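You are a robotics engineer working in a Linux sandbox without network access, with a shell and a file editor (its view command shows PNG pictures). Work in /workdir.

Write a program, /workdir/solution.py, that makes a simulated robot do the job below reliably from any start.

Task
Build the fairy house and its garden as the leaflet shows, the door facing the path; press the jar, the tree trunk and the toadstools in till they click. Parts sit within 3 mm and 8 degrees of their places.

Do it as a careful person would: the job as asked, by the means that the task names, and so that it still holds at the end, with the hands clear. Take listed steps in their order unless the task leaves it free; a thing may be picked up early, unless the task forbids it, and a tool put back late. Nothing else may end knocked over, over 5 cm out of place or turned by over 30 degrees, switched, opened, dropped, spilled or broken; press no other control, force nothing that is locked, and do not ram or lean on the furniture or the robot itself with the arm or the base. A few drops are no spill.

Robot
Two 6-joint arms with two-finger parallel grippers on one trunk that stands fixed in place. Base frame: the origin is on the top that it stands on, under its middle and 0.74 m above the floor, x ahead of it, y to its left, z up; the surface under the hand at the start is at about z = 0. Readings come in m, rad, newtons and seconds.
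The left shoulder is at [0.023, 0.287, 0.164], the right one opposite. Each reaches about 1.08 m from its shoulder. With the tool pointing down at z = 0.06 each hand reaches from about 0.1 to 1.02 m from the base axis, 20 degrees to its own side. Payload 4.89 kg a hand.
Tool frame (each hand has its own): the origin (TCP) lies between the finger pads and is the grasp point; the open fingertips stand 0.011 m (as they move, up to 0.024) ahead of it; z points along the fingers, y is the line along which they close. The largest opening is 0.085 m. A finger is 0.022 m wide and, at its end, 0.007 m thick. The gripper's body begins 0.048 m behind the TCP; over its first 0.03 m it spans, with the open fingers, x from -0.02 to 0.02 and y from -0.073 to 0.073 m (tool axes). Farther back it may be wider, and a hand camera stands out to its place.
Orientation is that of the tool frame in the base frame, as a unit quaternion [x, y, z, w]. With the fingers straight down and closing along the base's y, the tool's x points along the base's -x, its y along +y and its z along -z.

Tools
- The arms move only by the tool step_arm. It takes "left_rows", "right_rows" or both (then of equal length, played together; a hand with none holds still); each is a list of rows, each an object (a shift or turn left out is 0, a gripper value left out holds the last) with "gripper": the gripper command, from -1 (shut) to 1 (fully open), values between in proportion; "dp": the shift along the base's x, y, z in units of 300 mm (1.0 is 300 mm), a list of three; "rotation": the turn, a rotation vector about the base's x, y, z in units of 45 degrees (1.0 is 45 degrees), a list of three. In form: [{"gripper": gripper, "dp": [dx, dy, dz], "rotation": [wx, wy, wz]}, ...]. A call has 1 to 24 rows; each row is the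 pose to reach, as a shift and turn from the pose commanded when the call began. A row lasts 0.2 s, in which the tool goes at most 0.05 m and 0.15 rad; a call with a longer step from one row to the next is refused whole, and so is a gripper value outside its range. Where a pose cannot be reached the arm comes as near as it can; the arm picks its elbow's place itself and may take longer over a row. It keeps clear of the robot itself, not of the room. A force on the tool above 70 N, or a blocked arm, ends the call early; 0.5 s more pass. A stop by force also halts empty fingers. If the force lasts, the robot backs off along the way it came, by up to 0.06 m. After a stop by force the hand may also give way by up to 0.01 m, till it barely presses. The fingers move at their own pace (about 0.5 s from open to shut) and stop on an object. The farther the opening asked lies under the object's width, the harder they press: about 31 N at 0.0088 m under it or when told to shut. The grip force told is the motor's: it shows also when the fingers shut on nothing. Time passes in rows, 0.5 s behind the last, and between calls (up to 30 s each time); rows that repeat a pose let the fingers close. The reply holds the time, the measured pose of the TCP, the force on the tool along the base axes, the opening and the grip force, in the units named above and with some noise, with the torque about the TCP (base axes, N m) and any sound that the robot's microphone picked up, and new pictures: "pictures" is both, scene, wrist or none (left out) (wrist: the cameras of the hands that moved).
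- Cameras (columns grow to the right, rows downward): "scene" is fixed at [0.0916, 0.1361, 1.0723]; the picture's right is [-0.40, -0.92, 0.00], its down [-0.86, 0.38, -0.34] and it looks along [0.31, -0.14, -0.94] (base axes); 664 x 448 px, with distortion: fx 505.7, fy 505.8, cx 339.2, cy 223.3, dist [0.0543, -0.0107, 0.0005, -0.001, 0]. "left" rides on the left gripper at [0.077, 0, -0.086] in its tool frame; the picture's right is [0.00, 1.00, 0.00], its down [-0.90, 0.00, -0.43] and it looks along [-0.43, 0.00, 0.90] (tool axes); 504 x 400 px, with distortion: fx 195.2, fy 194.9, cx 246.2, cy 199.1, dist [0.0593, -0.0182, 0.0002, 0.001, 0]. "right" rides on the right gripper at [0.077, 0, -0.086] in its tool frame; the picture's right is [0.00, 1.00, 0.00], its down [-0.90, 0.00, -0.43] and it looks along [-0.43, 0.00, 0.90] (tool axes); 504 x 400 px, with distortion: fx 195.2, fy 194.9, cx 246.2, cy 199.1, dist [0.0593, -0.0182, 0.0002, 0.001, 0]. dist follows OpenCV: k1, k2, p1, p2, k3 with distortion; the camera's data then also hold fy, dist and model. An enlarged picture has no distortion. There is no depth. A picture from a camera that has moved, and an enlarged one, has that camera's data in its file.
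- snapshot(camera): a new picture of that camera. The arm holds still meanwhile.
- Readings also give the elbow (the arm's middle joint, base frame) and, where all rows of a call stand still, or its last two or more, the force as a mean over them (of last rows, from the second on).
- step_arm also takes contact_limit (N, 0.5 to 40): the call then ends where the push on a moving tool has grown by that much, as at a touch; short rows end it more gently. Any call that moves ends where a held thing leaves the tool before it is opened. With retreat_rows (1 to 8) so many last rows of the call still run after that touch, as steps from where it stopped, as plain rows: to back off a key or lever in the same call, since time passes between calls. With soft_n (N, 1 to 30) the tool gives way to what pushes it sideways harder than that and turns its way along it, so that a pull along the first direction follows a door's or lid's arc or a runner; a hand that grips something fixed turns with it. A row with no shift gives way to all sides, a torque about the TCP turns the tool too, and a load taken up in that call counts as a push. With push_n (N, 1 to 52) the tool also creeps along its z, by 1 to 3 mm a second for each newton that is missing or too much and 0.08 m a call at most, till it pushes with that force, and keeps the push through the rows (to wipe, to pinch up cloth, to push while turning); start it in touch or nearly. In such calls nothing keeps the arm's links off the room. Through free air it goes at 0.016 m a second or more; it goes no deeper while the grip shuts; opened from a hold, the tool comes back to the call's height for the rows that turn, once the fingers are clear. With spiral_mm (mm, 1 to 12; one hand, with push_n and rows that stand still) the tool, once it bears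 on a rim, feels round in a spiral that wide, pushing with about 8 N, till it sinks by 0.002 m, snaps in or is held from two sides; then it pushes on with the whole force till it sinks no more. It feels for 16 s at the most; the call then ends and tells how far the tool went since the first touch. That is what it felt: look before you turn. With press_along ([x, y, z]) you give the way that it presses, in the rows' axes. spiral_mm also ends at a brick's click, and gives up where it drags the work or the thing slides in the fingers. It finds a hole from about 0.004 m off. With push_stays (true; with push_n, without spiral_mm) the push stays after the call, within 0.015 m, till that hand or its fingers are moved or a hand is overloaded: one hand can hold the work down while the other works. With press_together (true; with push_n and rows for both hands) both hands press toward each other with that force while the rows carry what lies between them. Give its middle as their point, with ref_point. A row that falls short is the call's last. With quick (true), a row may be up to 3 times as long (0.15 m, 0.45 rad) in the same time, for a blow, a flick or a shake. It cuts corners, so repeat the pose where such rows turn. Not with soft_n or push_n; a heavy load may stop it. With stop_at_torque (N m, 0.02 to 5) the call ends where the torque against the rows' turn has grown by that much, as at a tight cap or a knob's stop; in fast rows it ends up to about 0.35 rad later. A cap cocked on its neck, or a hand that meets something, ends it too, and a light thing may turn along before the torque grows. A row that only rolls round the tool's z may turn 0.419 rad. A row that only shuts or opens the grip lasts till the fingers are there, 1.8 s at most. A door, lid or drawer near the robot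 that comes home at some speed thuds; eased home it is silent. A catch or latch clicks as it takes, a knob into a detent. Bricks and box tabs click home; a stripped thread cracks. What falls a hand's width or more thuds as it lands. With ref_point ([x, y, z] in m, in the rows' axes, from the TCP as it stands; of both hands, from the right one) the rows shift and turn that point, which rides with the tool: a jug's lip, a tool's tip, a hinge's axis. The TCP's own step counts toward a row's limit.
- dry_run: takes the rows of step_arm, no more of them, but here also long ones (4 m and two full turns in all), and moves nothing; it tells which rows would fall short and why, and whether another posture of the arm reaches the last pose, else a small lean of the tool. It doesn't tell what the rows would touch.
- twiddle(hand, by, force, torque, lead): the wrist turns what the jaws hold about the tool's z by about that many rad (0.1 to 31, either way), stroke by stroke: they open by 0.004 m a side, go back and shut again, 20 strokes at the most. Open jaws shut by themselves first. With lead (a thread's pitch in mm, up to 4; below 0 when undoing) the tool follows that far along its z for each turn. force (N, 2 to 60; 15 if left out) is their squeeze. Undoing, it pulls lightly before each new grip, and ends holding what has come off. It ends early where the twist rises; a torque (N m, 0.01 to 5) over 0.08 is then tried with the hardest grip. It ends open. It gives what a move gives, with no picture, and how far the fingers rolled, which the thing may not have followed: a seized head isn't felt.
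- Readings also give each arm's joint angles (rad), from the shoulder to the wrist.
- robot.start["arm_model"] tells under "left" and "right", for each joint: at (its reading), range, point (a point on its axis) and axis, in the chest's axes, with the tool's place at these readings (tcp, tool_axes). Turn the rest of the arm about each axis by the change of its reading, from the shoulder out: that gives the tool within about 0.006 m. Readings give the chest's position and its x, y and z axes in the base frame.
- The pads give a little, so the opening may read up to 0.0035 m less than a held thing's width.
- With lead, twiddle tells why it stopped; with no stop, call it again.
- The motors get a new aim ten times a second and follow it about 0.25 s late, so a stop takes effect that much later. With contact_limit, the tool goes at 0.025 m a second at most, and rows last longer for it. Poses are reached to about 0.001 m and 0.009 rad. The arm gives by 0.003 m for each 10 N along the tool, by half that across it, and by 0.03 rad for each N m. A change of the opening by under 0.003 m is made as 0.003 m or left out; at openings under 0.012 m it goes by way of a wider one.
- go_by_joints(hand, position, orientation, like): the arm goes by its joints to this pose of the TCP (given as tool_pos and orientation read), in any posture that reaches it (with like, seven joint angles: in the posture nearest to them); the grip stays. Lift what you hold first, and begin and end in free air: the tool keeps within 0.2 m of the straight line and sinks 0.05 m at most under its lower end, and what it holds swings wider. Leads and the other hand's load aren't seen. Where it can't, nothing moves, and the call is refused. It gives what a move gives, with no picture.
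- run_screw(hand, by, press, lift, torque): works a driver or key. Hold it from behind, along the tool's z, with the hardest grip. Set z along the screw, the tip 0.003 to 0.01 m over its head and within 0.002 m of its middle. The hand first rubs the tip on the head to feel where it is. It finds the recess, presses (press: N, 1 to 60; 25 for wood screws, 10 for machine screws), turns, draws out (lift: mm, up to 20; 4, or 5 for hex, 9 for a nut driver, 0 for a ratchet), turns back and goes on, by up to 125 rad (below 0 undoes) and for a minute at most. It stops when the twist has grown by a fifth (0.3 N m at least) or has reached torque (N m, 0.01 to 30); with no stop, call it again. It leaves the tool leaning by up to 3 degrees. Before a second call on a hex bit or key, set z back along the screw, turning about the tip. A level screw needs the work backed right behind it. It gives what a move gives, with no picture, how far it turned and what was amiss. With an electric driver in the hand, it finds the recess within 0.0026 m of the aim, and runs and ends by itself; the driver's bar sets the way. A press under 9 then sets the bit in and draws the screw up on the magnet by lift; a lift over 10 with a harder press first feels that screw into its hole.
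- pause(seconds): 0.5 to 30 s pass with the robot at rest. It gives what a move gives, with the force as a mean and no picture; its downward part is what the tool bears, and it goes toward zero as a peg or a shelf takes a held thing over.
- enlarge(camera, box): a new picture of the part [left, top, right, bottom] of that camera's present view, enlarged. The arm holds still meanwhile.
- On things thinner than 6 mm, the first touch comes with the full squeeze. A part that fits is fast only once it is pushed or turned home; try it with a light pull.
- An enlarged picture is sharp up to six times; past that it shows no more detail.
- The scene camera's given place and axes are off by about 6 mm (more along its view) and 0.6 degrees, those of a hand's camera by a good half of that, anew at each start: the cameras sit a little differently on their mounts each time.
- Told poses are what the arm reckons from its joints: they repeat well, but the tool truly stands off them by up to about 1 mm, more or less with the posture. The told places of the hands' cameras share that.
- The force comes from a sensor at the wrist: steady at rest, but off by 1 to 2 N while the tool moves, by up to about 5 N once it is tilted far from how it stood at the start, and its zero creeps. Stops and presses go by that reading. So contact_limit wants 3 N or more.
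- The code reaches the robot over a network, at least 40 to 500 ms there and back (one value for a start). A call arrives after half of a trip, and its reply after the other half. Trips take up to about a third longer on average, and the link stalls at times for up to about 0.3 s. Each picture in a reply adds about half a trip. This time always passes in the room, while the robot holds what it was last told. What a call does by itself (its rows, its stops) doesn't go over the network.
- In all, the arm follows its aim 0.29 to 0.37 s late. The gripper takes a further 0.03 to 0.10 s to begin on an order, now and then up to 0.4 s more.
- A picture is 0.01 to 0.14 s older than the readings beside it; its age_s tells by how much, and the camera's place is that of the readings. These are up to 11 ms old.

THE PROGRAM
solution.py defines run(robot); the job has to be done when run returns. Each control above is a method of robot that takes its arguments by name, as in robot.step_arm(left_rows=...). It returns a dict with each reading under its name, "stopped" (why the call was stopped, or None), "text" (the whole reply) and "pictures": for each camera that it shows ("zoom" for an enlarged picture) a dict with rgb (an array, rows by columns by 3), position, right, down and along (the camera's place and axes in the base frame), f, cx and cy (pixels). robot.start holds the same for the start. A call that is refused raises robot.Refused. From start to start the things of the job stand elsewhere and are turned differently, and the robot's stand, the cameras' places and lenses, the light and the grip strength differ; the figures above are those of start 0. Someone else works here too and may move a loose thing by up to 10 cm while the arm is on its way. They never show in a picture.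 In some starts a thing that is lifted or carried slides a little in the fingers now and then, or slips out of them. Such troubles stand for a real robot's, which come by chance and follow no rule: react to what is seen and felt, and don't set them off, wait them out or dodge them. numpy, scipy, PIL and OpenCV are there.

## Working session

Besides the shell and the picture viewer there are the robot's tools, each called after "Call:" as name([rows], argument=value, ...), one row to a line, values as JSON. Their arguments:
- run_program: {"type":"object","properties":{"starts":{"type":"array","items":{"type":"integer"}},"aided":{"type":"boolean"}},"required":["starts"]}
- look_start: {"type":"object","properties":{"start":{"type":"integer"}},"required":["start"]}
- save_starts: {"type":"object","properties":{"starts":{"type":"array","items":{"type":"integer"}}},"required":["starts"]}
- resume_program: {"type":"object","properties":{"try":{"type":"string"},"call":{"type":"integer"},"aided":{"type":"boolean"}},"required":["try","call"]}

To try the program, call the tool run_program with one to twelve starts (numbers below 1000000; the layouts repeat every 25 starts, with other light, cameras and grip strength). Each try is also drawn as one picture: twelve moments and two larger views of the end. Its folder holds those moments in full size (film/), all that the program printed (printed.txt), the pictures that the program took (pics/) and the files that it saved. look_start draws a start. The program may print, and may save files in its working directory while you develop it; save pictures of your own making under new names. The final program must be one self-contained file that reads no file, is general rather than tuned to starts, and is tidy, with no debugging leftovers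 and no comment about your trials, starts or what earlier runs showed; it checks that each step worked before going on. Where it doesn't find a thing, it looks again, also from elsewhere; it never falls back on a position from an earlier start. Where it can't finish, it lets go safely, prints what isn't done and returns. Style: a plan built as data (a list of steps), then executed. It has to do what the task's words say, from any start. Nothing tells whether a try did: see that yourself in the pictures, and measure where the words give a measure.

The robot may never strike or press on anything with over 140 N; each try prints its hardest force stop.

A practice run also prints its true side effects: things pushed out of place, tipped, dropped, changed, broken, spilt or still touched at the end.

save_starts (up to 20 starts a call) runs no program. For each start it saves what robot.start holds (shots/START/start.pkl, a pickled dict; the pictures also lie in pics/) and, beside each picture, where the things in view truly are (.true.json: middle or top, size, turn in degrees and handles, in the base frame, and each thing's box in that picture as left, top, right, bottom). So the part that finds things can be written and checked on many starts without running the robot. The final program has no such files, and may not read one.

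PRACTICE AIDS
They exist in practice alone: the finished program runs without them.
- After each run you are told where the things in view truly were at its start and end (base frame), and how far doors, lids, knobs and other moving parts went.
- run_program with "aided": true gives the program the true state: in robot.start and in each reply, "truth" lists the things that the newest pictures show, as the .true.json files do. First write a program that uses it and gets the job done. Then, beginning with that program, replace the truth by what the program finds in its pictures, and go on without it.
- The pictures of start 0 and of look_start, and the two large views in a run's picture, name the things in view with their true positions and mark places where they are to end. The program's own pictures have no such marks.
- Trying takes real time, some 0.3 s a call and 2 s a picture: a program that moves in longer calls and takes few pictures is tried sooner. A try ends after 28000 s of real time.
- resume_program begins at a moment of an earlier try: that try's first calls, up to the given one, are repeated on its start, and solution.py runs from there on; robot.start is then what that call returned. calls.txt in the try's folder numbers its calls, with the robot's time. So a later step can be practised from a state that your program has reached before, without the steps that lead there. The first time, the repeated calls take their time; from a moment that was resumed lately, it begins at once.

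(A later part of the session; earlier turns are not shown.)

```bash
cd /workdir; cat src/60_search.py src/70_find.py
```

```text
# ---------------------------------------------------------------- searching pictures for a thing

Match = namedtuple("Match", "score pose merit", defaults=(0.0,))

# The tilts in which a thing may be found, each with the turns about its own axis that look different.
ROUND = (0,)
ATTITUDES = {
    "slab": {0: range(0, 360, 6)},
    "board": {0: range(0, 180, 6)},
    "leaflet": {0: range(-120, -59, 5)},
    "candle": dict.fromkeys((0, 25, 90, 135), ROUND),
    "jar": dict.fromkeys((0, 72, 90, 108, 180), ROUND),
    "yellow toadstool": dict.fromkeys((0, 25, 50, 73, 95, 115, 138, 160, 180), ROUND),
    "red toadstool": dict.fromkeys((0, 25, 50, 73, 95, 115, 138, 160, 180), ROUND),
    "trunk": dict.fromkeys((0, 70, 90, 110), ROUND),
    "crown": dict.fromkeys((0, 30, 60, 90), ROUND),
    "bird": {0: range(0, 360, 30), 60: (-90, 90), 88: (-120, -60, 0, 60, 120), 112: (-120, -60, 0, 60, 120), 145: (-90, 90)},
    "roof": dict.fromkeys((0, 15, 120), ROUND),
    "pot": dict.fromkeys((0, 30, 60, 88, 120, 180), ROUND),
    "fence": {0: range(0, 180, 12), 65: (0,), 90: (0, 90), 115: (0,), 180: range(0, 180, 15)},
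    "arch": {0: range(0, 180, 12), 72: (0,), 90: (0, 90), 108: (0,)},
}


@lru_cache(maxsize=None)
def attitudes(kind):
    found = []
    for tilt, rolls in ATTITUDES[kind].items():
        count = max(1, round((30 if kind in ("fence", "arch", "trunk", "jar") else 18) * np.sin(np.radians(tilt))))
        found += [turn("z", 360 * k / count) @ turn("x", tilt) @ turn("z", roll) for k in range(count) for roll in rolls]
    return found


def level_grid(cell, half):
    steps = np.arange(-half, half + 1) * cell
    return np.stack([*np.meshgrid(steps, steps), np.zeros((len(steps),) * 2)], -1)


def edge_field(channels):
    """The way and the strength of the edges in an image's channels, as the two parts of the doubled angle."""
    across, down = (np.array([cv2.Sobel(channel, cv2.CV_32F, *order, scale=1 / 8) for channel in channels])
                    for order in ((1, 0), (0, 1)))
    return np.sum([across ** 2 - down ** 2, 2 * across * down], axis=1), np.sum(across ** 2 + down ** 2, axis=0)


def widened(mask, cells=1):
    return cv2.dilate(mask.astype(np.uint8), None, iterations=cells) > 0


class Chart:
    """A view redrawn on a level grid round a point, as evidence of each colour and of edges."""

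    def __init__(self, view, centre, cell, half, others):
        self.view, self.centre, self.cell = view, centre, cell
        pixels = view.project(centre + level_grid(cell, half)).astype(np.float32)
        blur = max(0.6, 0.4 * cell * view.focal / norm(centre - view.eye))
        rgb = cv2.remap(cv2.GaussianBlur(view.rgb.astype(np.float32), (0, 0), blur), pixels, None, cv2.INTER_LINEAR,
                        borderMode=cv2.BORDER_REPLICATE)
        layers, numbers, _ = paint(surroundings(view, others), view.project, view.size)
        numbers = cv2.remap(numbers, pixels, None, cv2.INTER_NEAREST, borderValue=-1)
        self.known = np.array([stroke.piece.colour for stroke in layers] + ["none"])[numbers]
        self.seen = view.shows(pixels) & (self.known != "hand")
        self.colours = np.moveaxis(view.likeness(rgb), -1, 0).copy()
        for name in {stroke.piece.colour for stroke in layers} & set(COLOURS) - {"wood", "lawn"}:
            self.colours[COLOUR_INDEX[name]] *= ~widened(self.known == name)
        self.colours[:, ~self.seen] = self.colours[:, self.seen].mean(axis=1, keepdims=True) if self.seen.any() else 0
        ways, power = edge_field(np.moveaxis(np.log(rgb + 15) @ OPPONENT, -1, 0))
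        unexplained = ~widened(~self.seen) & (cv2.dilate(numbers, None) == cv2.erode(numbers, None))
        self.edges = np.array([cv2.GaussianBlur(way * unexplained / (power + 0.045 ** 2), (0, 0), 0.6) for way in ways])

    @cached_property
    def spectra(self):
        return fft.rfft2(np.r_[self.colours, self.edges], [fft.next_fast_len(len(self.seen), real=True)] * 2)

    def response(self, layers, half):
        """How well the strokes fit (about 1 at best), for each level shift that the chart has room for."""
        def flatten(points):
            rays = points - self.view.eye
            hits = self.view.eye + rays * (self.centre[2] - self.view.eye[2]) / np.minimum(rays[:, 2:], -0.02)
            return (hits - self.centre)[:, :2] / self.cell + half

        layers, numbers, _ = paint(layers, flatten, (2 * half + 1,) * 2)
        inks = np.array([2 * COLOUR_INDEX[stroke.piece.colour] + (stroke.piece.faces is not None) if stroke.own else -1
                         for stroke in layers] + [-1])[numbers]
        present = np.unique(inks[inks >= 0])
        colours, printed = np.divmod(present, 2)
        shifts, size = len(self.seen) - 2 * half, [self.spectra.shape[1]] * 2
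        if printed.all():
            return np.zeros((shifts, shifts))
        masks = (inks == present[:, None, None]).astype(np.float32)
        shares = masks.sum(axis=(1, 2)) ** 0.7
        shares = np.where(printed, 0.2, shares / shares[printed == 0].sum())
        bands = [cv2.dilate(mask, None, iterations=3) - mask for mask in masks]
        ways, power = edge_field(masks)
        kernels = [share * (mask / mask.sum() - band / max(band.sum(), 1)) for share, mask, band in zip(shares, masks, bands)]
        spectra = fft.rfft2(np.r_[kernels, ways / max(power.sum(), 1)], size)
        return 0.6 * fft.irfft2(np.sum(spectra.conj() * self.spectra[[*colours, -2, -1]], axis=0), size)[:shifts, :shifts]


def grain(thing):
    """The cell size for charting a thing, and how many cells its image may reach from its middle."""
    cell = float(np.clip(thing.radius / 22, 0.0009, 0.006))
    return cell, int(min(1.5 * thing.radius + 0.008, thing.radius + 0.03) / cell) + 3


def agreement(thing, pose, views, others):
    """How well the views bear out that a thing has this pose."""
    centre, (cell, half) = moved(pose, thing.middle)[0], grain(thing)
    scores, weights = [], []
    for view in views:
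        chart = Chart(view, centre, cell, half, others)
        layers = surroundings(view, others) + strokes(view, thing.pieces, pose, True, others)
        scores.append(chart.response(layers, half)[0, 0])
        weights.append(chart.seen[half // 2:-half // 2, half // 2:-half // 2].mean())
    return float(np.sum(scores) / max(np.sum(weights), 0.7))


def scan(thing, views, others, place, span, ground, count=3):
    """The best few rough poses of a thing that rests within `span` of a place."""
    cell, half = grain(thing)
    reach = int(span / cell)
    offsets = level_grid(cell, reach)
    floor = ground.at(place + offsets).round(3)
    levels = {0.0: widened(floor == 0, int(0.008 / cell))}
    levels.update({float(level): floor == level for level in np.float32([0.018, 0.022, 0.032])})
    levels = {level: allowed for level, allowed in levels.items() if allowed.any()}
    if not (levels and views):
        return []
    centre = np.r_[place[:2], np.mean(list(levels)) + min(thing.middle[2], 0.03) * (thing.kind != "leaflet")]
    charts = [Chart(view, centre, cell, half + reach, others) for view in views]
    cover = sum(cv2.blur(chart.seen.astype(np.float32), (half, half))[half:-half, half:-half] for chart in charts)
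    bodies = [piece for piece in thing.pieces if piece.colour != "peg" or piece.middle[2] > PEG_LENGTH]
    matches = []
    for attitude, (level, allowed) in product(attitudes(thing.kind), levels.items()):
        middle, lowest = moved(attitude, thing.middle)[0], moved(attitude, thing.points)[:, 2].min()
        in_hole = level > 0 and attitude[2, 2] > 0.99 and len(bodies) < len(thing.pieces)
        pose = shift(*(centre - middle)[:2], level - lowest - PEG_LENGTH * in_hole) @ attitude
        scores = sum(chart.response(strokes(chart.view, bodies if in_hole else thing.pieces, pose, True), half)
                     for chart in charts) / np.maximum(cover, 0.7)
        best = np.unravel_index(np.where(allowed, scores, -1).argmax(), scores.shape)
        matches.append(Match(scores[best], shift(*offsets[best]) @ pose))
    return sorted(matches, key=lambda match: -match.score)[:count]


def pinpoint(thing, views, others, place, span, ground, count=3, guesses=()):
    """The best fitted pose of a thing near a place.  Its merit counts its score, clear edges, and being a guess."""
    leeway = FLATLY if thing.kind in SUPPORTS else FREELY if len(views) > 1 else FREELY * (1, 1, 0.1, 1, 1, 1)
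    reaches = np.geomspace(np.clip(140 * thing.radius, 3, 10), 0.8, 7)
    rough = [match.pose for match in scan(thing, views, others, place, span, ground, count)]
    best = Match(0.0, None)
    for number, pose in enumerate([*guesses, *rough]):
        fit = refine(thing, pose, views, others, leeway, reaches=reaches)
        score = agreement(thing, fit.pose, views, others)
        merit = score + 0.6 * fit.support + 0.05 * (number < len(guesses))
        if merit > best.merit:
            best = Match(score, fit.pose, merit)
    return best


def hunches(thing, views, others, place, span, count):
    """The places where the views show a patch of the thing's colours that nothing known explains."""
    main = max(thing.pieces, key=lambda piece: piece.size)
    cell, half = 0.003, int(span / 0.003)
    centre, width = np.r_[place[:2], 0.025], max(np.sort(np.ptp(main.points, axis=0))[1] / 4 / cell, 1.5)
    weights, votes, voters = np.zeros(len(COLOURS), np.float32), 0, 0
    weights[COLOUR_INDEX["cream"]] = 0.3 * any(piece.colour == "cream" for piece in thing.pieces)
    weights[COLOUR_INDEX[main.colour]] = 1
    for view in views:
        chart = Chart(view, centre, cell, half, others)
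        usable = chart.seen & ~widened(chart.known == "paper", 4) & ~widened(~np.isin(chart.known, ("none", "wood", "lawn")))
        patch = np.tensordot(weights, np.maximum(chart.colours - 0.35, 0), 1) * usable
        patch = cv2.GaussianBlur(patch, (0, 0), width) - cv2.GaussianBlur(patch, (0, 0), 4 * width)
        edginess = cv2.GaussianBlur(norm(chart.edges, axis=0), (0, 0), 2 * width)
        votes, voters = votes + cv2.dilate(patch * edginess, None, iterations=2), voters + usable
    votes = cv2.GaussianBlur(votes / np.maximum(voters, 1.5), (0, 0), 1.5)
    places = []
    while len(places) < count and votes.max() > 0.001:
        row, column = np.unravel_index(votes.argmax(), votes.shape)
        places.append(centre + cell * np.array([column - half, row - half, 0]))
        cv2.circle(votes, (int(column), int(row)), int(max(0.025, 0.9 * thing.radius) / cell), 0, -1)
    return places


def best_views(views, place, count=3):
    """The sharpest few views of a place, from different sides."""
    chosen = []
    for view in sorted(views, key=lambda view: norm(view.eye - place) / view.focal):
        if (view.shows(view.project(place), 0.02 * view.focal / norm(view.eye - place))
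                and all(angle(view.eye - place, other.eye - place) > 15 for other in chosen)):
            chosen.append(view)
    return chosen[:count]
# ---------------------------------------------------------------- keeping track of the things

SURE, LIKELY = 0.5, 0.34                 # scores of a match
CONVINCING = 0.62                        # merit of a match
SIDES = {"left": 1, "right": -1}
TABLE_MIDDLE = np.array([0.4, 0.05, 0.0])
MOUNT_PLAY = np.array([0.003] * 3 + [0.006] * 3)
LEVEL_NUDGE = np.array([0.003, 0.003, 1e-4, 1e-6, 1e-6, 0.03])
SLIDE = np.array([0.003, 0.0003, 0.003, 0.015, 0.15, 0.03])
TUMBLE = np.array([0.002, 0.0003, 0.004, 0.2, 0.2, 0.2])
SEARCH_ORDER = ["roof", "crown", "arch", "trunk", "pot", "bird", "yellow toadstool", "red toadstool", "jar", "candle", "fence"]


class Finder:
    """Keeps the poses of the things in the room up to date."""

    def __init__(self, eyes):
        self.eyes, self.arms, self.room = eyes, eyes.arms, eyes.room

    def hand_for(self, place):
        beside = place[1] - (TABLE_MIDDLE if self.room.slab.pose is None else self.room.slab.centre)[1]
        return self.arms.active if self.arms.active and abs(beside) < 0.13 else "left" if beside >= 0 else "right"

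    def sweep(self, place, radius, distance, count, taken=(), **wishes):
        """Pictures of a place from several sides."""
        views = []
        for _ in range(count):
            views.append(self.eyes.look(self.hand_for(place), place, radius, distance, taken=[*taken, *views], **wishes))
        return views

    def find_support(self, thing, views, place, span):
        others = [other for other in self.room.known(thing) if not other.built]
        match = pinpoint(thing, best_views(views, place, 5), others, place, span, Relief([]), 4)
        if match.merit > CONVINCING:
            self.move(thing, match.pose)
        return match.merit > CONVINCING

    def move(self, thing, pose):
        """Notes a new pose; what is built on the slab goes with it."""
        for part in self.room.parts:
            if thing is self.room.slab and part.built:
                part.pose = pose @ inv(thing.pose) @ part.pose
        thing.pose = pose

    def find_slab(self):
        """Finds the slab and the leaflet from high up."""
        views, slab = [], self.room.slab
        for across in (0, 0.12, -0.12):
            views += self.sweep(TABLE_MIDDLE + (0, across, 0), 0.34, 0.42, 2, views, lean=14)
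            if (self.find_support(slab, views, TABLE_MIDDLE, 0.24)
                    and self.find_support(self.room.leaflet, views, slab.centre + (0.2, 0, 0), 0.2)):
                return views
        raise Setback("the slab and the leaflet are not to be seen")

    def check_slab(self):
        """Measures the slab's pose anew, and gives the pictures."""
        slab = self.room.slab
        views = self.sweep(slab.centre + 0.02 * UP, 0.15, 0.32, 3)
        fit = refine(slab, slab.pose, views, self.room.known(slab), FLATLY)
        if fit.support > 0.45:
            self.move(slab, fit.pose)
        elif not self.find_support(slab, views, slab.centre, 0.13):
            raise Setback("the slab is not to be seen")
        return views

    def calibrate(self, hand):
        """Measures how a camera sits on its hand, from pictures of the slab with the hand turned several ways."""
        slab, views = self.room.slab, []
        for yaw, azimuth in ((-70, 90), (0, 180), (70, 270), (0, 0)):
            tools = np.array([shift(*(slab.centre + distance * direction(azimuth, lean))) @ tool_facing(yaw + 25 * SIDES[hand])
                              @ shift(*-CAMERA[:3, 3]) for lean in (14, 0) for distance in (0.27, 0.31)])
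            for tool in tools[self.room.aloft(hand, tools, WIDEST, spare=SPARE)][:1]:
                self.arms.go(hand, tool)
                views.append(self.eyes.shoot(hand, slab.centre, 0.13))
        if len(views) < 2 or not self.find_support(slab, views, slab.centre, 0.04):
            raise Setback("the slab is not where it was")
        fit = refine(slab, slab.pose, views, [], FLATLY, reaches=(7, 6, 4, 3, 2, 1.2, 0.8, 0.8), mount_leeway=MOUNT_PLAY)
        if fit.support < 0.45:
            raise Setback("the pictures of the slab do not agree")
        slab.pose, self.eyes.mounts[hand] = fit.pose, self.eyes.mounts[hand] @ fit.mount
        return views

    def map_the_table(self):
        """Finds the slab, the leaflet, the two boards and all parts."""
        views, slab, beside = self.find_slab(), self.room.slab, {}
        for hand, side in SIDES.items():
            views += self.calibrate(hand)
            beside[hand] = slab.centre + (-0.03, 0.27 * side, 0)
            views += self.sweep(beside[hand], 0.2, 0.38, 3)
        views += self.sweep(slab.centre, 0.2, 0.38, 2)
        for view in views:
            view.camera = view.told @ self.eyes.mounts[view.hand]
        self.room.leaflet.pose = refine(self.room.leaflet, self.room.leaflet.pose, views, [slab], FLATLY, reaches=(8, 5, 3, 2)).pose
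        for hand, place in beside.items():
            board = self.room.things[hand + " board"]
            if not (self.find_support(board, views, place, 0.15)
                    or self.find_support(board, self.sweep(place, 0.3, 0.42, 3, views), place, 0.25)):
                raise Setback(f"the {board.name} is not to be seen")
        self.search(views, slab.centre, 0.6)
        self.search_everywhere(views)

    def search(self, views, place, span):
        """Looks for the missing parts in some pictures, and goes closer where these leave a doubt."""
        for least in (SURE, LIKELY):
            for kind in SEARCH_ORDER:
                wanted = [part for part in self.room.missing() if part.kind == kind]
                for hunch in hunches(wanted[0], views, self.room.known(), place, span, 3 + 2 * len(wanted)) if wanted else ():
                    match = pinpoint(wanted[0], best_views(views, hunch), self.room.known(), hunch, 0.027, self.room.ground(), 2)
                    if match.score > least:
                        wanted[0].pose = match.pose
                        if least == SURE or self.examine(wanted[0]):
                            wanted.pop(0)
                    if not wanted:
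                        break

    def search_everywhere(self, taken=()):
        for ahead, across in product((0.05, -0.13), (-0.2, -0.4, 0, 0.2, 0.4)):
            if self.room.missing():
                place = self.room.slab.centre + (ahead, across, 0)
                with suppress(Setback):
                    self.search(self.sweep(place, 0.15, 0.32, 3, taken), place, 0.2)

    def examine(self, thing):
        """Looks closely at a part where it is thought to be, and tells whether it is there."""
        place, others, jar = thing.centre, self.room.known(thing), thing.kind == "jar"
        guesses = [thing.pose @ turn("z", roll) for roll in (range(0, 360, 30) if thing.kind == "bird" else ROUND)]
        views = []

        def look(count):
            views.extend(self.sweep(place, thing.radius + 0.022, 0.22, count, views, thing=thing, lean=45 if jar else 27))

        for count in (2, 1):
            look(count)
            match = pinpoint(thing, views, others, place, 0.02, self.room.ground(), guesses=guesses)
            if not 0.25 < match.score < SURE + 0.05:
                break
        if match.score < LIKELY + 0.06:
            thing.pose, thing.lost_at = None, place
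            return False
        pose = thing.upright(match.pose)
        if jar:
            pose = max(pose, pose @ UPENDED, key=lambda way: stonework(way, views))
            while (door := door_turn(pose, views)) is None and pose[2, 2] > 0.99 and len(views) < 6:
                look(1)
            thing.facing_known = door is not None and pose[2, 2] > 0.99
            pose = pose @ turn("z", door or 0)
        thing.pose = pose
        return True

    def look_round(self, place):
        """Checks the loose parts near a place, and searches there for those that are missing."""
        views = self.sweep(place, 0.15, 0.32, 3)
        doubtful = {part: part.pose for part in self.room.parts
                    if part.pose is not None and not part.built and len(near := best_views(views, part.centre)) > 1
                    and agreement(part, part.pose, near, self.room.known(part)) < 0.25}
        for part in doubtful:
            part.pose = None
        self.search(views, place, 0.22)
        for part, pose in doubtful.items():
            part.pose = pose if part.pose is None else part.pose

    def locate(self, thing):
        """Measures a part's pose, searching ever wider if it is not where it was."""
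        for search in (lambda: None, lambda: self.look_round(thing.lost_at), self.search_everywhere):
            if thing.pose is None and thing.lost_at is None:
                thing.lost_at = self.room.slab.centre
            search()
            if thing.pose is not None and self.examine(thing):
                return
        raise Setback(f"the {thing.name} is not to be seen")

    def track(self, thing, hand, place, radius, held=()):
        """Checks from where the hand is that a thing has not been moved, and corrects a part's place."""
        view = self.eyes.shoot(hand, place, radius)
        others = [*self.room.known(thing), *held]
        fit = refine(thing, thing.pose, [view], others, LEVEL_NUDGE, reaches=(3, 2, 1.2, 0.8, 0.8))
        if fit.support < 0.35 or norm(moved(fit.pose, thing.middle)[0] - thing.centre) > 0.004:
            raise Setback(f"the {thing.name} is not where it was")
        thing.pose = thing.pose if thing is self.room.slab else fit.pose

    def in_hand(self, thing, hand, grip, rolled):
        """The tool's pose in the frame of the part that it holds, which may have slid from `grip`.

        If the pads have `rolled` the part about its axis, the fit allows for that but the answer leaves it out.
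        """
        tool = self.arms.tool(hand)
        pose = tool @ inv(grip)
        view = self.eyes.shoot(hand, moved(pose, thing.middle)[0], thing.radius + 0.012)
        pads, others = tool @ shift(z=fingertip(view.opening) - 0.007), self.room.known()
        fits = [refine(thing, pose @ turn("z", roll), [view], others, TUMBLE if rolled else SLIDE, pads,
                       reaches=(4, 3, 2, 1.2, 0.8, 0.6)) for roll in (range(-80, 81, 20) if rolled else ROUND)]
        fit = max(fits, key=lambda fit: fit.support + agreement(thing, fit.pose, [view], others))
        if fit.support < 0.35:
            raise Setback(f"the {thing.name} has slid in the fingers")
        seen = inv(fit.pose) @ tool
        return turn("z", heading(grip[:3, 1]) - heading(seen[:3, 1])) @ seen
```

```bash
cd /workdir; cat src/40_motion.py; cat dev/rec.py; cat dev/s15.py dev/s17.py
```

```text
# ---------------------------------------------------------------- moving the arms

PARKED = {"left": shift(0.38, 0.58, 0.27) @ tool_facing(0), "right": shift(0.38, -0.52, 0.27) @ tool_facing(0)}
ROW_SHIFT, ROW_TURN, ROWS_A_CALL = 0.04, 0.135, 20
TOUCH = 4.5                 # newtons
GIVE = 0.0003               # how far the arm gives under a push along the tool, per newton


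def line(start, end, step=ROW_SHIFT):
    """Evenly spaced poses after `start`, up to `end`."""
    offset, spin = gap(start, end)
    count = int(max(1, np.ceil(norm(offset) / step), np.ceil(norm(spin) / ROW_TURN)))
    origin = shift(*start[:3, 3])
    return np.array([origin @ twist(np.r_[offset, spin] * t) @ inv(origin) @ start
                     for t in np.arange(1, count + 1) / count])


def swing(hand, start, end):
    """Poses after `start`, up to `end`, for an even motion of the joints, if both are within reach."""
    first, last = joints_for(hand, np.array([start, end]))
    if np.isnan(first + last).any():
        return line(start, end)

    def poses(count):
        return posture(hand, np.linspace(first, last, count + 1))[0]

    trial = poses(12)
    longest = max(max(norm(offset) / ROW_SHIFT, norm(spin) / ROW_TURN) for offset, spin in map(gap, trial, trial[1:]))
    return poses(int(np.ceil(max(12 * longest, np.abs(last - first).max() / 0.2, 1))))[1:]


def raised(pose, height):
    return shift(z=max(0.0, height - pose[2, 3])) @ pose


class Arms:
    """Moves one arm at a time while the other is parked."""

    def __init__(self, robot, room):
        self.robot, self.room = robot, room
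        self.reading = robot.start
        self.active, self.stops = None, []
        self.load = None                # points of the part in the active hand, in the tool's frame
        self.idle_force = np.zeros(3)
        self.clicks = 0
        for hand, pose in PARKED.items():
            room.resting_arm[hand] = np.hstack(posture(hand, joints_for(hand, pose[None]))[1])[0]

    def tool(self, hand):
        pose = shift(*self.reading[hand + "_tool_pos"])
        pose[:3, :3] = Rotation.from_quat(self.reading[hand + "_orientation"]).as_matrix()
        return pose

    def opening(self, hand):
        return float(np.clip(self.reading[hand + "_width"], 0, WIDEST))

    def above(self, hand, pose):
        return self.tool(hand)[2, 3] - pose[2, 3]

    def send(self, hand, rows, **options):
        """Runs one call, and tells why it was stopped, if it was."""
        try:
            self.reading = self.robot.step_arm(**{hand + "_rows": rows}, **options)
        except self.robot.Refused as refusal:
            raise Setback(f"the robot refused a move ({refusal})") from refusal
        self.clicks += any(said.startswith("heard") and ("snap" in said or "click" in said)
                           for said in self.reading["text"].splitlines())
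        return self.reading["stopped"]

    def run(self, hand, poses, **options):
        """Goes through some poses, and tells why the arm stopped on the way, if it did."""
        for part in np.array_split(poses, int(np.ceil(len(poses) / ROWS_A_CALL))):
            rows = [{"dp": list(offset / 0.3), "rotation": list(spin / (np.pi / 4))}
                    for offset, spin in (gap(self.tool(hand), pose) for pose in part)]
            if stopped := self.send(hand, rows + rows[-1:], **options):
                return stopped
            if norm(gap(self.tool(hand), part[-1])[0]) > 0.008:
                raise Setback("the arm fell short of its aim")
        return None

    def follow(self, hand, poses):
        """Moves through free air."""
        if stopped := self.run(hand, poses):
            raise Setback(stopped)

    def straight(self, hand, pose, step=ROW_SHIFT):
        self.follow(hand, line(self.tool(hand), pose, step))

    def lower(self, hand, pose):
        """Goes down to a pose until something is touched, slowly at the end; gives the height still to go."""
        self.idle_force = np.array(self.reading[hand + "_force"])
        near = shift(z=min(0.014, self.above(hand, pose))) @ pose
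        self.run(hand, np.r_[line(self.tool(hand), near, 0.005), line(near, pose, 0.002)], contact_limit=TOUCH)
        return self.above(hand, pose)

    def press(self, hand, force, travel):
        """Presses straight down, step by step, up to a force or a travel; after a click only lightly."""
        start, aim, clicks = self.tool(hand)[:3, 3], np.zeros(3), self.clicks
        for _ in range(20):
            felt, gone = self.reading[hand + "_force"] - self.idle_force, self.tool(hand)[:3, 3] - start
            lacking = (force if self.clicks == clicks else min(force, 2 * TOUCH)) - felt[2]
            if lacking < 0 or -gone[2] > travel:
                break
            step = np.r_[np.clip((GIVE * felt[:2] - gone[:2]) / 2, -MM, MM), -min(GIVE * lacking + MM, 0.0025)]
            aim = aim + step
            if self.send(hand, [{"dp": list(step / 0.3)}]):
                return
        self.send(hand, [{"dp": list((self.tool(hand)[:3, 3] - start - aim) / 0.3)}])

    def feel_for_hole(self, hand):
        self.send(hand, [{}] * 5, push_n=2 * TOUCH, press_along=[0, 0, -1], spiral_mm=4)

    def grip(self, hand, opening):
        if abs(opening - self.opening(hand)) > 0.002:
            self.send(hand, [{"gripper": float(np.clip(2 * opening / WIDEST - 1, -1, 1))}])

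    def route(self, hand, start, end):
        """The lowest free way: straight up, across, straight down.  None if there is none."""
        for height in np.arange(min(start[2, 3], end[2, 3]), 0.46, 0.025):
            a, b = raised(start, height), raised(end, height)
            if not self.room.reachable(hand, np.r_[line(start, a), line(end, b)]).all():
                continue
            for across in (line(a, b), swing(hand, a, b)):
                finely = np.concatenate([[a]] + [line(p, q, 0.014) for p, q in zip([a, *across], across)])
                if self.room.aloft(hand, finely, self.opening(hand), self.load if hand == self.active else None).all():
                    legs = [(start, line(start, a)), (a, across), (b, line(b, end))]
                    return [poses for first, poses in legs if not np.allclose(first, poses[-1], atol=3e-4)]
        return None

    def way(self, hand, start, end):
        """A route, if need be by way of the middle of the arm's reach."""
        if (legs := self.route(hand, start, end)) is not None:
            return legs
        for x, height in product((0.38, 0.3), (0.26, 0.32)):
            between = MIRROR[hand] @ shift(x, -0.16, height) @ tool_facing(0) @ MIRROR[hand]
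            halves = self.route(hand, start, between), self.route(hand, between, end)
            if None not in halves:
                return halves[0] + halves[1]
        return None

    def take(self, hand):
        if self.active not in (None, hand):
            self.park()
        self.active = hand

    def go(self, hand, end):
        """Moves to a pose; out of a corner the arm first goes back by its last few stops."""
        self.take(hand)
        here, legs = self.tool(hand), []
        for stop in [here, *self.stops[:4]]:
            if (back := self.route(hand, here, stop)) is not None:
                here, legs = stop, legs + back
                if (onward := self.way(hand, here, end)) is not None:
                    self.stops.insert(0, end)
                    for poses in legs + onward:
                        self.follow(hand, poses)
                    return
        raise Setback("there is no free way for the arm")

    def park(self):
        if self.active:
            self.go(self.active, PARKED[self.active])
            self.active, self.stops = None, []

    def clear_the_table(self):
        for hand, parked in PARKED.items():
            self.straight(hand, parked)




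# ---- dev only: recording
import sys, pickle, time, traceback
REC=[]; PR=[]; XY=[]; STATE={'robot':None,'tag':'','truth':None,'b':None}
def log(*a):
    b=STATE['b']; print('%6.1f'%b.arms.reading['t'],*a,file=LOG,flush=True)
def V6(T): return np.r_[T[:3,3]*1000,np.degrees(cv2.Rodrigues(T[:3,:3])[0][:,0])].round(1).tolist()
def desc(th,pose=None):
    pose=th.pose if pose is None else pose
    if pose is None: return 'None'
    return '%s tilt %.0f dir %.0f yaw %.0f'%((moved(pose,th.middle)[0]*1000).round(1).tolist(),angle(pose[:3,2],UP),heading(pose[:3,2]),heading(pose[:3,0]))
KINDS={'garden slab':'slab','small electric candle':'candle','spotted roof':'roof','chimney pot':'pot','tree crown':'crown','little bird':'bird','picket fence':'fence','garden arch':'arch','cottage jar':'jar','tree trunk':'trunk','toadstool':'red toadstool'}
def truth_things(truth):
    out=[]
    for t in truth:
        if t['name'] in KINDS:
            th=Thing(KINDS[t['name']],KINDS[t['name']]); R=turn('z',float(t['yaw']))@turn('x',float(t['tilt'])); th.pose=shift(*t['centre'])@R@shift(*-th.middle); out.append(th)
    return out
def vs_truth(th,pose=None):
    pose=th.pose if pose is None else pose
    if pose is None or not STATE['truth']: return ''
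    c=moved(pose,th.middle)[0]; L=[t for t in STATE['truth'] if KINDS.get(t['name'],'').split()[-1:]==th.kind.split()[-1:]]
    if not L: return '| not in truth'
    t=min(L,key=lambda t:norm(c-t['centre'])); return '| err %s true tilt %s yaw %s'%(((c-t['centre'])*1000).round(1).tolist(),t['tilt'],t['yaw'])
class Spy:
    def __init__(s,r): s.r=r; s.start=r.start; s.Refused=r.Refused; s.n=0
    def enlarge(s,**k):
        s.n+=1; o=s.r.enlarge(**k); STATE['truth']=o.get('truth'); return o
    def step_arm(s,**k):
        if STATE['b'].arms.reading['t']>2300: raise TimeoutError
        s.n+=1; o=s.r.step_arm(**k); h='left' if 'left_rows' in k else 'right'
        extra=[l[:110] for l in o.get('text','').split('\n') if l.startswith(('heard','the ')) ]
        if STATE['tag'].startswith('press '): PR.append('%.1f/%s%s'%(o[h+'_tool_pos'][2]*1000,','.join('%.0f'%x for x in np.array(o[h+'_force'])-STATE['b'].arms.idle_force),' SNAP' if extra else '')); XY.append(o[h+'_tool_pos'][:2])
        if o['stopped'] or extra and not STATE['tag'].startswith('press ') or 'push_n' in k: print('%6.1f'%o['t'],'   #%d'%s.n,{a:b for a,b in k.items() if 'rows' not in a and a!='press_along'},np.round(np.array(o[h+'_tool_pos'])*1000,1).tolist(),o[h+'_force'],o[h+'_width'],(o['stopped'] or '').replace('the force on the tool changed by as much as was asked','touch')[7:100],extra,file=LOG,flush=True)
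        return o
def wrap(cls,name,before=None,after=None):
    f=getattr(cls,name)
    def g(self,*a,**k):
        old=STATE['tag']; STATE['tag']=name+' '+(a[0].name if a and hasattr(a[0],'name') else '') if name not in('shoot','lower','grip') else old
        if before: before(self,*a,**k)
        try: r=f(self,*a,**k)
        except Setback as e: log('  !',name,e); raise
        finally: STATE['tag']=old
        if after: after(self,r,*a,**k)
        return r
    setattr(cls,name,g)
def _shot(self,v,*a,**k):
    REC.append(dict(tag=STATE['tag'],hand=v.hand,png=cv2.imencode('.png',v.rgb)[1].tobytes(),f=v.focal,middle=v.middle,told=v.told,camera=v.camera,tool=v.tool,opening=v.opening,truth=STATE['truth'],t=self.arms.reading['t'],n=self.robot.n,things=[(t.name,t.kind,None if t.pose is None else t.pose.copy()) for t in self.room.things.values()]))
wrap(Eyes,'shoot',after=_shot)
LAST={}
_pin,_ref=pinpoint,refine
def pinpoint(*a,**k):
    m=_pin(*a,**k); LAST['score']=m.score
    if STATE['tag'].startswith(('search','find_support')): log('    hunch',a[0].kind,'%.2f'%m.score,desc(a[0],m.pose) if m.pose is not None else None)
    return m
def refine(*a,**k):
    f=_ref(*a,**k); LAST['support']=f.support; LAST['fit']=f; LAST['from']=a[1]; return f
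wrap(Finder,'examine',after=lambda s,r,th:log('examine',th.name,'pic',len(REC),'%.2f'%LAST['score'],desc(th),th.facing_known,vs_truth(th)))
wrap(Finder,'track',after=lambda s,r,th,*a:log('track',th.name,'pic',len(REC),'sup %.2f'%LAST['support'],'moved',((th.centre-moved(LAST['from'],th.middle)[0])*1000).round(1).tolist(),vs_truth(th)))
wrap(Finder,'in_hand',after=lambda s,r,th,h,g,ro:log('in_hand',th.name,'pic',len(REC),'sup %.2f'%LAST['support'],'foot moved',((s.arms.tool(h)@inv(r)-s.arms.tool(h)@inv(g))[:3,3]*1000).round(1).tolist(),'rot %.0f'%norm(V6(inv(r)@g)[3:]),'belief',vs_truth(th,s.arms.tool(h)@inv(g)).split('true')[0],'seen',vs_truth(th,s.arms.tool(h)@inv(r))))
wrap(Finder,'calibrate',after=lambda s,r,h:log('calibrate',h,len(r),'sup %.2f'%LAST['support'],V6(s.eyes.mounts[h]),desc(s.room.slab),vs_truth(s.room.slab)))
for _n in('search','find_support','find_slab','look_round','search_everywhere'): wrap(Finder,_n)
wrap(Finder,'check_slab',after=lambda s,r:log('check_slab','sup %.2f'%LAST['support'],desc(s.room.slab),vs_truth(s.room.slab)))
wrap(Finder,'map_the_table',after=lambda s,r:[log('mapped',t.name,desc(t)) for t in s.room.things.values()])
def _plan(name):
    return lambda s,th,m,*a:log(name,th.name,'#%d'%s.arms.robot.n,m.hand,'cost %.1f'%m.cost,'w %.0f+%.0f'%(m.family.width*1000,m.family.wider*1000),'open %.0f/%.0f'%(m.pick_opening*1000,m.put_opening*1000),'lean %.0f/%.0f'%tuple(angle((p@m.grip)[:3,2],-UP) for p in(th.pose,m.end)),'to',desc(th,m.end),'SEAT' if a and a[0] else '')
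wrap(Hands,'transfer',before=_plan('PLAN')); wrap(Hands,'adjust',before=_plan('ADJUST'))
_rc=Builder.recover
def _recover(self,step):
    if sys.exc_info()[0] is not Setback: log(traceback.format_exc())
    _rc(self,step)
Builder.recover=_recover
wrap(Arms,'lower',after=lambda s,r,h,p:log('  lower short %.1f'%(r*1000)))
wrap(Hands,'pick_up',after=lambda s,r,th,m:log('  holding %.1f'%(s.arms.opening(m.hand)*1000)))
wrap(Arms,'press',before=lambda s,h,f,t:(PR.clear(),XY.clear(),XY.append(s.tool(h)[:2,3]),PR.append('%.1f'%(s.tool(h)[2,3]*1000))),after=lambda s,r,h,f,t:log('  press',f,'%.1f:'%(t*1000),' '.join(PR),'drift',((np.array(XY[-1])-XY[0])*1000).round(1).tolist()))
wrap(Hands,'press_home',before=lambda s,th:log('PRESS',th.name))
wrap(Builder,'build',after=lambda s,r,st:log('BUILT',st.name,(s.misfit(st)[1]*1000).round(1).tolist(),'%.1f'%s.misfit(st)[2],'cpu %.0f'%time.process_time()))
wrap(Builder,'inspect',after=lambda s,r:log('inspect',[x.name for x in r]))
_init=Builder.__init__
def _i(self,robot): _init(self,robot); STATE['b']=self
Builder.__init__=_i
_run=run
def run(robot):
    global LOG
    LOG=open('log.txt','w')
    try: _run(Spy(robot))
    except Exception: traceback.print_exc(); print(traceback.format_exc(),file=LOG)
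    finally: LOG.close(); pickle.dump(dict(rec=REC,truth=robot.start.get('truth')),open('rec.pkl','wb')); print(len(REC),'pictures, t',STATE['b'].arms.reading['t'],'cpu %.0f'%time.process_time())
import sys,pickle; sys.path.insert(0,'/workdir')
from solution import *
def state(path,i=-1):
    R=pickle.load(open(path,'rb'))['rec'][i]
    things=[Thing(n,k,p) for n,k,p in R['things']]; room=Room(things)
    class Rb: start={}
    arms=Arms(Rb,room); arms.active=R['hand']; return room,arms,Planner(arms)
if __name__=='__main__':
  for n in (2,13):
    room,arms,pl=state(f'fk/{n}/rec.pkl'); th=room.things['bird']; print(n,desc(th),th.pose[2,:3].round(2))
    seat=room.slab.pose@shift(*np.r_[TRUNK_SEAT,89]*MM)
    for fam in grasps(th,th.pose):
        ok=np.isfinite(lean_cost(th.pose[None,2,:3],fam.tools)+lean_cost(UP[None],fam.tools))[:,0]
        T=fam.tools[ok]
        if not len(T): print('none'); continue
        f=gripper(round(fam.width+SLACK,3)); rel=room.relief(th)
        pf=rel.below(moved(th.pose@T,f.fingers),.002,.0012); pb=rel.below(moved(th.pose@T,f.body),.006,.005); sf=rel.below(moved(seat@T,f.fingers),.002,.0012); sf4=rel.below(moved(shift(z=.004)@seat@T,f.fingers),.002,.0012)
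        print('w %.1f'%(fam.width*1000),len(T),'pick fingers',pf.sum(),'body',pb.sum(),'both',(pf&pb).sum(),'seat fingers',sf.sum(),'pick&seat',(pf&pb&sf).sum(),(pf&pb&sf4).sum(),[(h,int((room.finger_room(h,th.pose@T,fam.width+SLACK,th)>0).sum())) for h in PARKED])
import sys,pickle,cv2,numpy as np
def pics(spec,out='a.png',cols=4,scale=.7):
    ims=[]
    for run,idx in spec:
        R=pickle.load(open(f'/workdir/runs/{run}/rec.pkl','rb'))['rec']
        for i in idx:
            im=cv2.imdecode(np.frombuffer(R[i-1]['png'],np.uint8),1)[...,::-1].copy(); im=cv2.resize(im,None,fx=scale,fy=scale,interpolation=cv2.INTER_AREA)
            cv2.putText(im,f"{run[4:]} {i} {R[i-1]['tag'][:18]}",(3,12),0,.42,(0,0,255),1); ims.append(im)
    H=max(i.shape[0] for i in ims);W=max(i.shape[1] for i in ims)
    ims=[np.pad(i,((0,H-i.shape[0]),(0,W-i.shape[1]),(0,0))) for i in ims]
    while len(ims)%cols: ims.append(ims[0]*0)
    cv2.imwrite('/workdir/dev/'+out,np.vstack([np.hstack(ims[i:i+cols]) for i in range(0,len(ims),cols)]))
if __name__=='__main__':
    a=sys.argv[1:]; pics([(a[i],list(map(int,a[i+1].split(',')))) for i in range(0,len(a),2)])
```

```bash
cd /workdir; grep -v hunch runs/016_start21/log.txt | cut -c1-210 | grep -n -i -E "bird|stop|force" | head -90
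```

```text
20: 312.8 mapped bird [366.1, 430.3, 8.1] tilt 104 dir 67 yaw -171
99: 746.4    #324 {} [375.6, 115.6, 77.1] [0.2, 0.6, 0.7] 0.0  in row 1 (right hand): the force on the tool passed its limit at 70 N (the readings are from ['heard: snap']
153: 997.9 examine bird pic 125 0.79 [366.3, 430.5, 9.2] tilt 103 dir 66 yaw -157 True | err [0.3, 0.5, 0.2] true tilt 103 yaw -156.0
154: 997.9 PLAN bird #462 left cost 6.0 w 22+4 open 32/36 lean 17/17 to [270.0, 388.3, 26.7] tilt 103 dir 66 yaw -157 
155:1019.5 track bird pic 126 sup 0.99 moved [0.7, -0.5, -0.0] | err [1.0, -0.1, 0.2] true tilt 103 yaw -156.0
157:1027.9   ! pick_up the fingers closed to 0 mm on the bird, which is not as planned
158:1027.9   ! transfer the fingers closed to 0 mm on the bird, which is not as planned
160:1066.7 examine bird pic 134 0.89 [406.6, 438.6, 8.4] tilt 88 dir -35 yaw 54 True | err [-0.4, 0.6, -0.6] true tilt 88 yaw 53.0
161:1066.7 PLAN bird #488 left cost 4.1 w 34+4 open 44/48 lean 0/0 to [360.0, 238.2, 26.9] tilt 88 dir -95 yaw -6 
162:1082.7 track bird pic 135 sup 0.99 moved [-0.1, 0.4, -0.0] | err [-0.6, 1.0, -0.6] true tilt 88 yaw 53.0
166:1113.2 examine bird pic 137 0.84 [357.8, 239.7, 26.7] tilt 88 dir -95 yaw -7 True | err [-1.2, 0.7, -0.3] true tilt 88 yaw -7.0
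167:1113.2 PLAN bird #507 left cost 11.8 w 16+9 open 33/30 lean 7/82 to [451.2, 146.6, 109.0] tilt 0 dir -41 yaw -58 SEAT
168:1121.8 track bird pic 138 sup 0.91 moved [0.3, -0.1, 0.0] | err [-0.9, 0.6, -0.3] true tilt 88 yaw -7.0
171:1137.1   ! in_hand the bird has slid in the fingers
173:1154.2   ! transfer the bird has slid in the fingers
175:1189.2 examine bird pic 147 0.81 [351.6, 250.5, 26.7] tilt 89 dir -87 yaw 4 True | err [0.6, 0.5, -0.3] true tilt 88 yaw 5.0
176:1189.2 PLAN bird #545 left cost 12.0 w 16+9 open 31/30 lean 4/90 to [450.4, 146.8, 106.0] tilt 0 dir -42 yaw 32 SEAT
177:1211.8 track bird pic 148 sup 0.86 moved [-0.4, 0.6, 0.0] | err [0.2, 1.1, -0.3] true tilt 88 yaw 5.0
180:1226.5 in_hand bird pic 149 sup 0.53 foot moved [2.4, -0.8, 0.1] rot 14 belief | err [-2.5, -9.8, -3.0]  seen | err [-0.8, -6.7, -3.6] true tilt 17 yaw -29.0
184:1253.2 examine bird pic 153 0.39 None True 
185:1325.3 examine bird pic 167 0.07 None True 
187:1518.8 examine bird pic 208 0.06 None True 
189:1706.4 examine bird pic 249 0.08 None True 
192:2079.3 examine bird pic 329 0.08 None True 
229:    if stopped := self.run(hand, poses):
232:    if stopped := self.send(hand, rows + rows[-1:], **options):
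```

```bash
cd /workdir; grep -v hunch runs/016_start21/log.txt | cut -c1-260 | sed -n 92,104p; sed -n 320,328p runs/016_start21/calls.txt | cut -c1-300; cat src/20_arm.py | sed -n 60,114p
```

```text
 678.5   press 9 11.4: 67.3 66.3/1,-0,3 63.9/1,0,3 63.0/-2,-2,7 62.5/-1,-1,9 63.0/1,1,1 drift [0.1, -0.1]
 696.1    #293 {'push_n': 9.0, 'spiral_mm': 4} [368.2, 109.6, 59.2] [-4.3, -1.1, 5.4] 0.0251  ['the right tool went since the first touch: [0.0008, 0.0021, -0.0037]']
 704.4   press 40 6.3: 59.2 59.0/-4,-1,12 58.8/-3,-0,16 58.6/0,-1,20 56.6/0,0,24 54.2/2,0,24 51.9/4,-1,24 52.1/-4,2,10 drift [1.4, 0.0]
 716.5 examine yellow toadstool pic 90 0.55 [376.8, 116.3, 39.1] tilt 0 dir 45 yaw 123 True | err [-0.2, 0.3, 1.1] true tilt 5 yaw 178.0
 727.5 check_slab sup 0.85 [400.2, 58.3, 16.0] tilt 0 dir -40 yaw -88 | err [0.2, 0.3, -0.0] true tilt 0 yaw -88.0
 727.5 PRESS yellow toadstool
 736.5   lower short 0.1
 746.4    #324 {} [375.6, 115.6, 77.1] [0.2, 0.6, 0.7] 0.0  in row 1 (right hand): the force on the tool passed its limit at 70 N (the readings are from ['heard: snap']
 746.4   press 40 12.0: 83.1 83.0/-0,-1,7 82.9/-1,-1,12 82.6/-0,-1,17 82.1/-0,-1,21 81.1/-1,-1,25 80.7/-1,-1,28 80.1/-2,-1,34 77.1/1,-0,1 SNAP drift [-0.5, -1.1]
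 755.7 examine yellow toadstool pic 95 0.66 [375.9, 115.5, 32.7] tilt 0 dir 11 yaw 121 True | err [-0.1, 0.5, 0.7] true tilt 1 yaw 178.0
 755.7 BUILT yellow toadstool [0.1, 0.2, 0.5] 0.0 cpu 233
 763.0 examine front red toadstool pic 97 0.68 [464.1, -107.0, 9.8] tilt 72 dir 20 yaw 111 True | err [0.1, 1.0, -0.2] true tilt 73 yaw -118.0
 763.0 PLAN front red toadstool #334 left cost 8.8 w 26+0 open 32/40 lean 12/60 to [380.7, -0.6, 35.1] tilt 0 dir -40 yaw 137 SEAT
320 741.4 s step_arm
321 742.6 s step_arm
322 743.8 s step_arm
323 745.0 s step_arm
324 746.4 s step_arm
325 748.2 s step_arm
326 749.8 s step_arm
327 751.7 s step_arm
328 752.0 s enlarge
    def balls(*rods):
        chain = [np.c_[a + t * (b - a), np.full(len(z), r)] for a, b, r, n in rods for t in np.linspace(0, 1, n)]
        return np.stack(chain, axis=1) @ MIRROR[hand]

    return MIRROR[hand] @ tools @ MIRROR[hand], Body(
        root=balls((base - 0.13 * UP, base + 0.02 * UP, 0.06, 5),
                   (base + 0.038 * side, base + 0.158 * side, 0.06, 4),
                   (base + 0.138 * side, base + 0.138 * side + UPPER_ARM * upper, 0.05, 14)),
        elbow=balls((knee - FOREARM * fore, knee - 0.27 * fore, 0.045, 4)),
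        links=balls((knee - 0.23 * fore, knee - 0.03 * fore, 0.042, 6),
                    (knee - 0.013 * side, knee + 0.127 * side, 0.04, 5),
                    (wrist - 0.11 * step, wrist + 0.01 * step, 0.04, 4),
                    (wrist - 0.02 * z, tcp - 0.14 * z, 0.04, 4)),
        heel=balls((knee + 0.025 * fore, knee, 0.06, 1)),
        hand=balls((tcp - 0.115 * z, tcp - 0.09 * z, 0.04, 2),
                   (tcp - 0.07 * z - 0.055 * y, tcp - 0.07 * z + 0.055 * y, 0.02, 4),
                   (tcp - 0.05 * y, tcp + 0.05 * y, 0.015, 4),
                   (tcp + 0.08 * x - 0.093 * z, tcp, 0.025, 1)))


def apart(balls, others):
    """The least distance between two sets of balls."""
    between = norm(balls[..., :, None, :3] - others[..., None, :, :3], axis=-1)
    return (between - balls[..., :, None, 3] - others[..., None, :, 3]).min(axis=(-1, -2))


def fingertip(opening):
    """How far the fingertips stand ahead of the TCP."""
    return float(np.sqrt(0.0571 ** 2 - (opening / 2 - 0.005) ** 2)) - 0.0321


def skin(xs, ys, zs, pitch):
    """Points on the faces of a box, and on those of its mirror image on the other finger's side."""
    axes = [np.linspace(a, b, int(np.ceil(abs(b - a) / pitch)) + 1) for a, b in (xs, ys, zs)]
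    points = np.array(list(product(*axes)))
    points = points[((points == points.min(axis=0)) | (points == points.max(axis=0))).any(axis=1)]
    return [points, points * (1, -1, 1)]


Gripper = namedtuple("Gripper", "fingers body pieces")


@lru_cache(maxsize=None)
def gripper(opening):
    """Points on the fingers and on the rest of the hand, and the pieces that its own camera sees."""
    inner, tip = opening / 2, fingertip(opening)
    fingers = (skin((-0.011, 0.011), (inner, inner + 0.0075), (tip - 0.006, tip), 0.004)
               + skin((-0.011, 0.011), (inner, inner + 0.015), (tip - 0.038, tip - 0.008), 0.005))
    links = (skin((-0.016, 0.016), (inner, inner + 0.03), (tip - 0.055, tip - 0.042), 0.01)
             + skin((-0.02, 0.02), (0.0, 0.04 + opening / 2.6), (-0.08, -0.045), 0.012))
    camera = skin((0.062, 0.094), (0.0, 0.022), (-0.112, -0.078), 0.012)
    barrel = [np.c_[0.038 * circle(20), np.full(20, z)] for z in np.arange(-0.15, -0.06, 0.012)]
    return Gripper(np.vstack(fingers), np.vstack(links + camera + barrel), [Piece("hand", p) for p in fingers + links])
```

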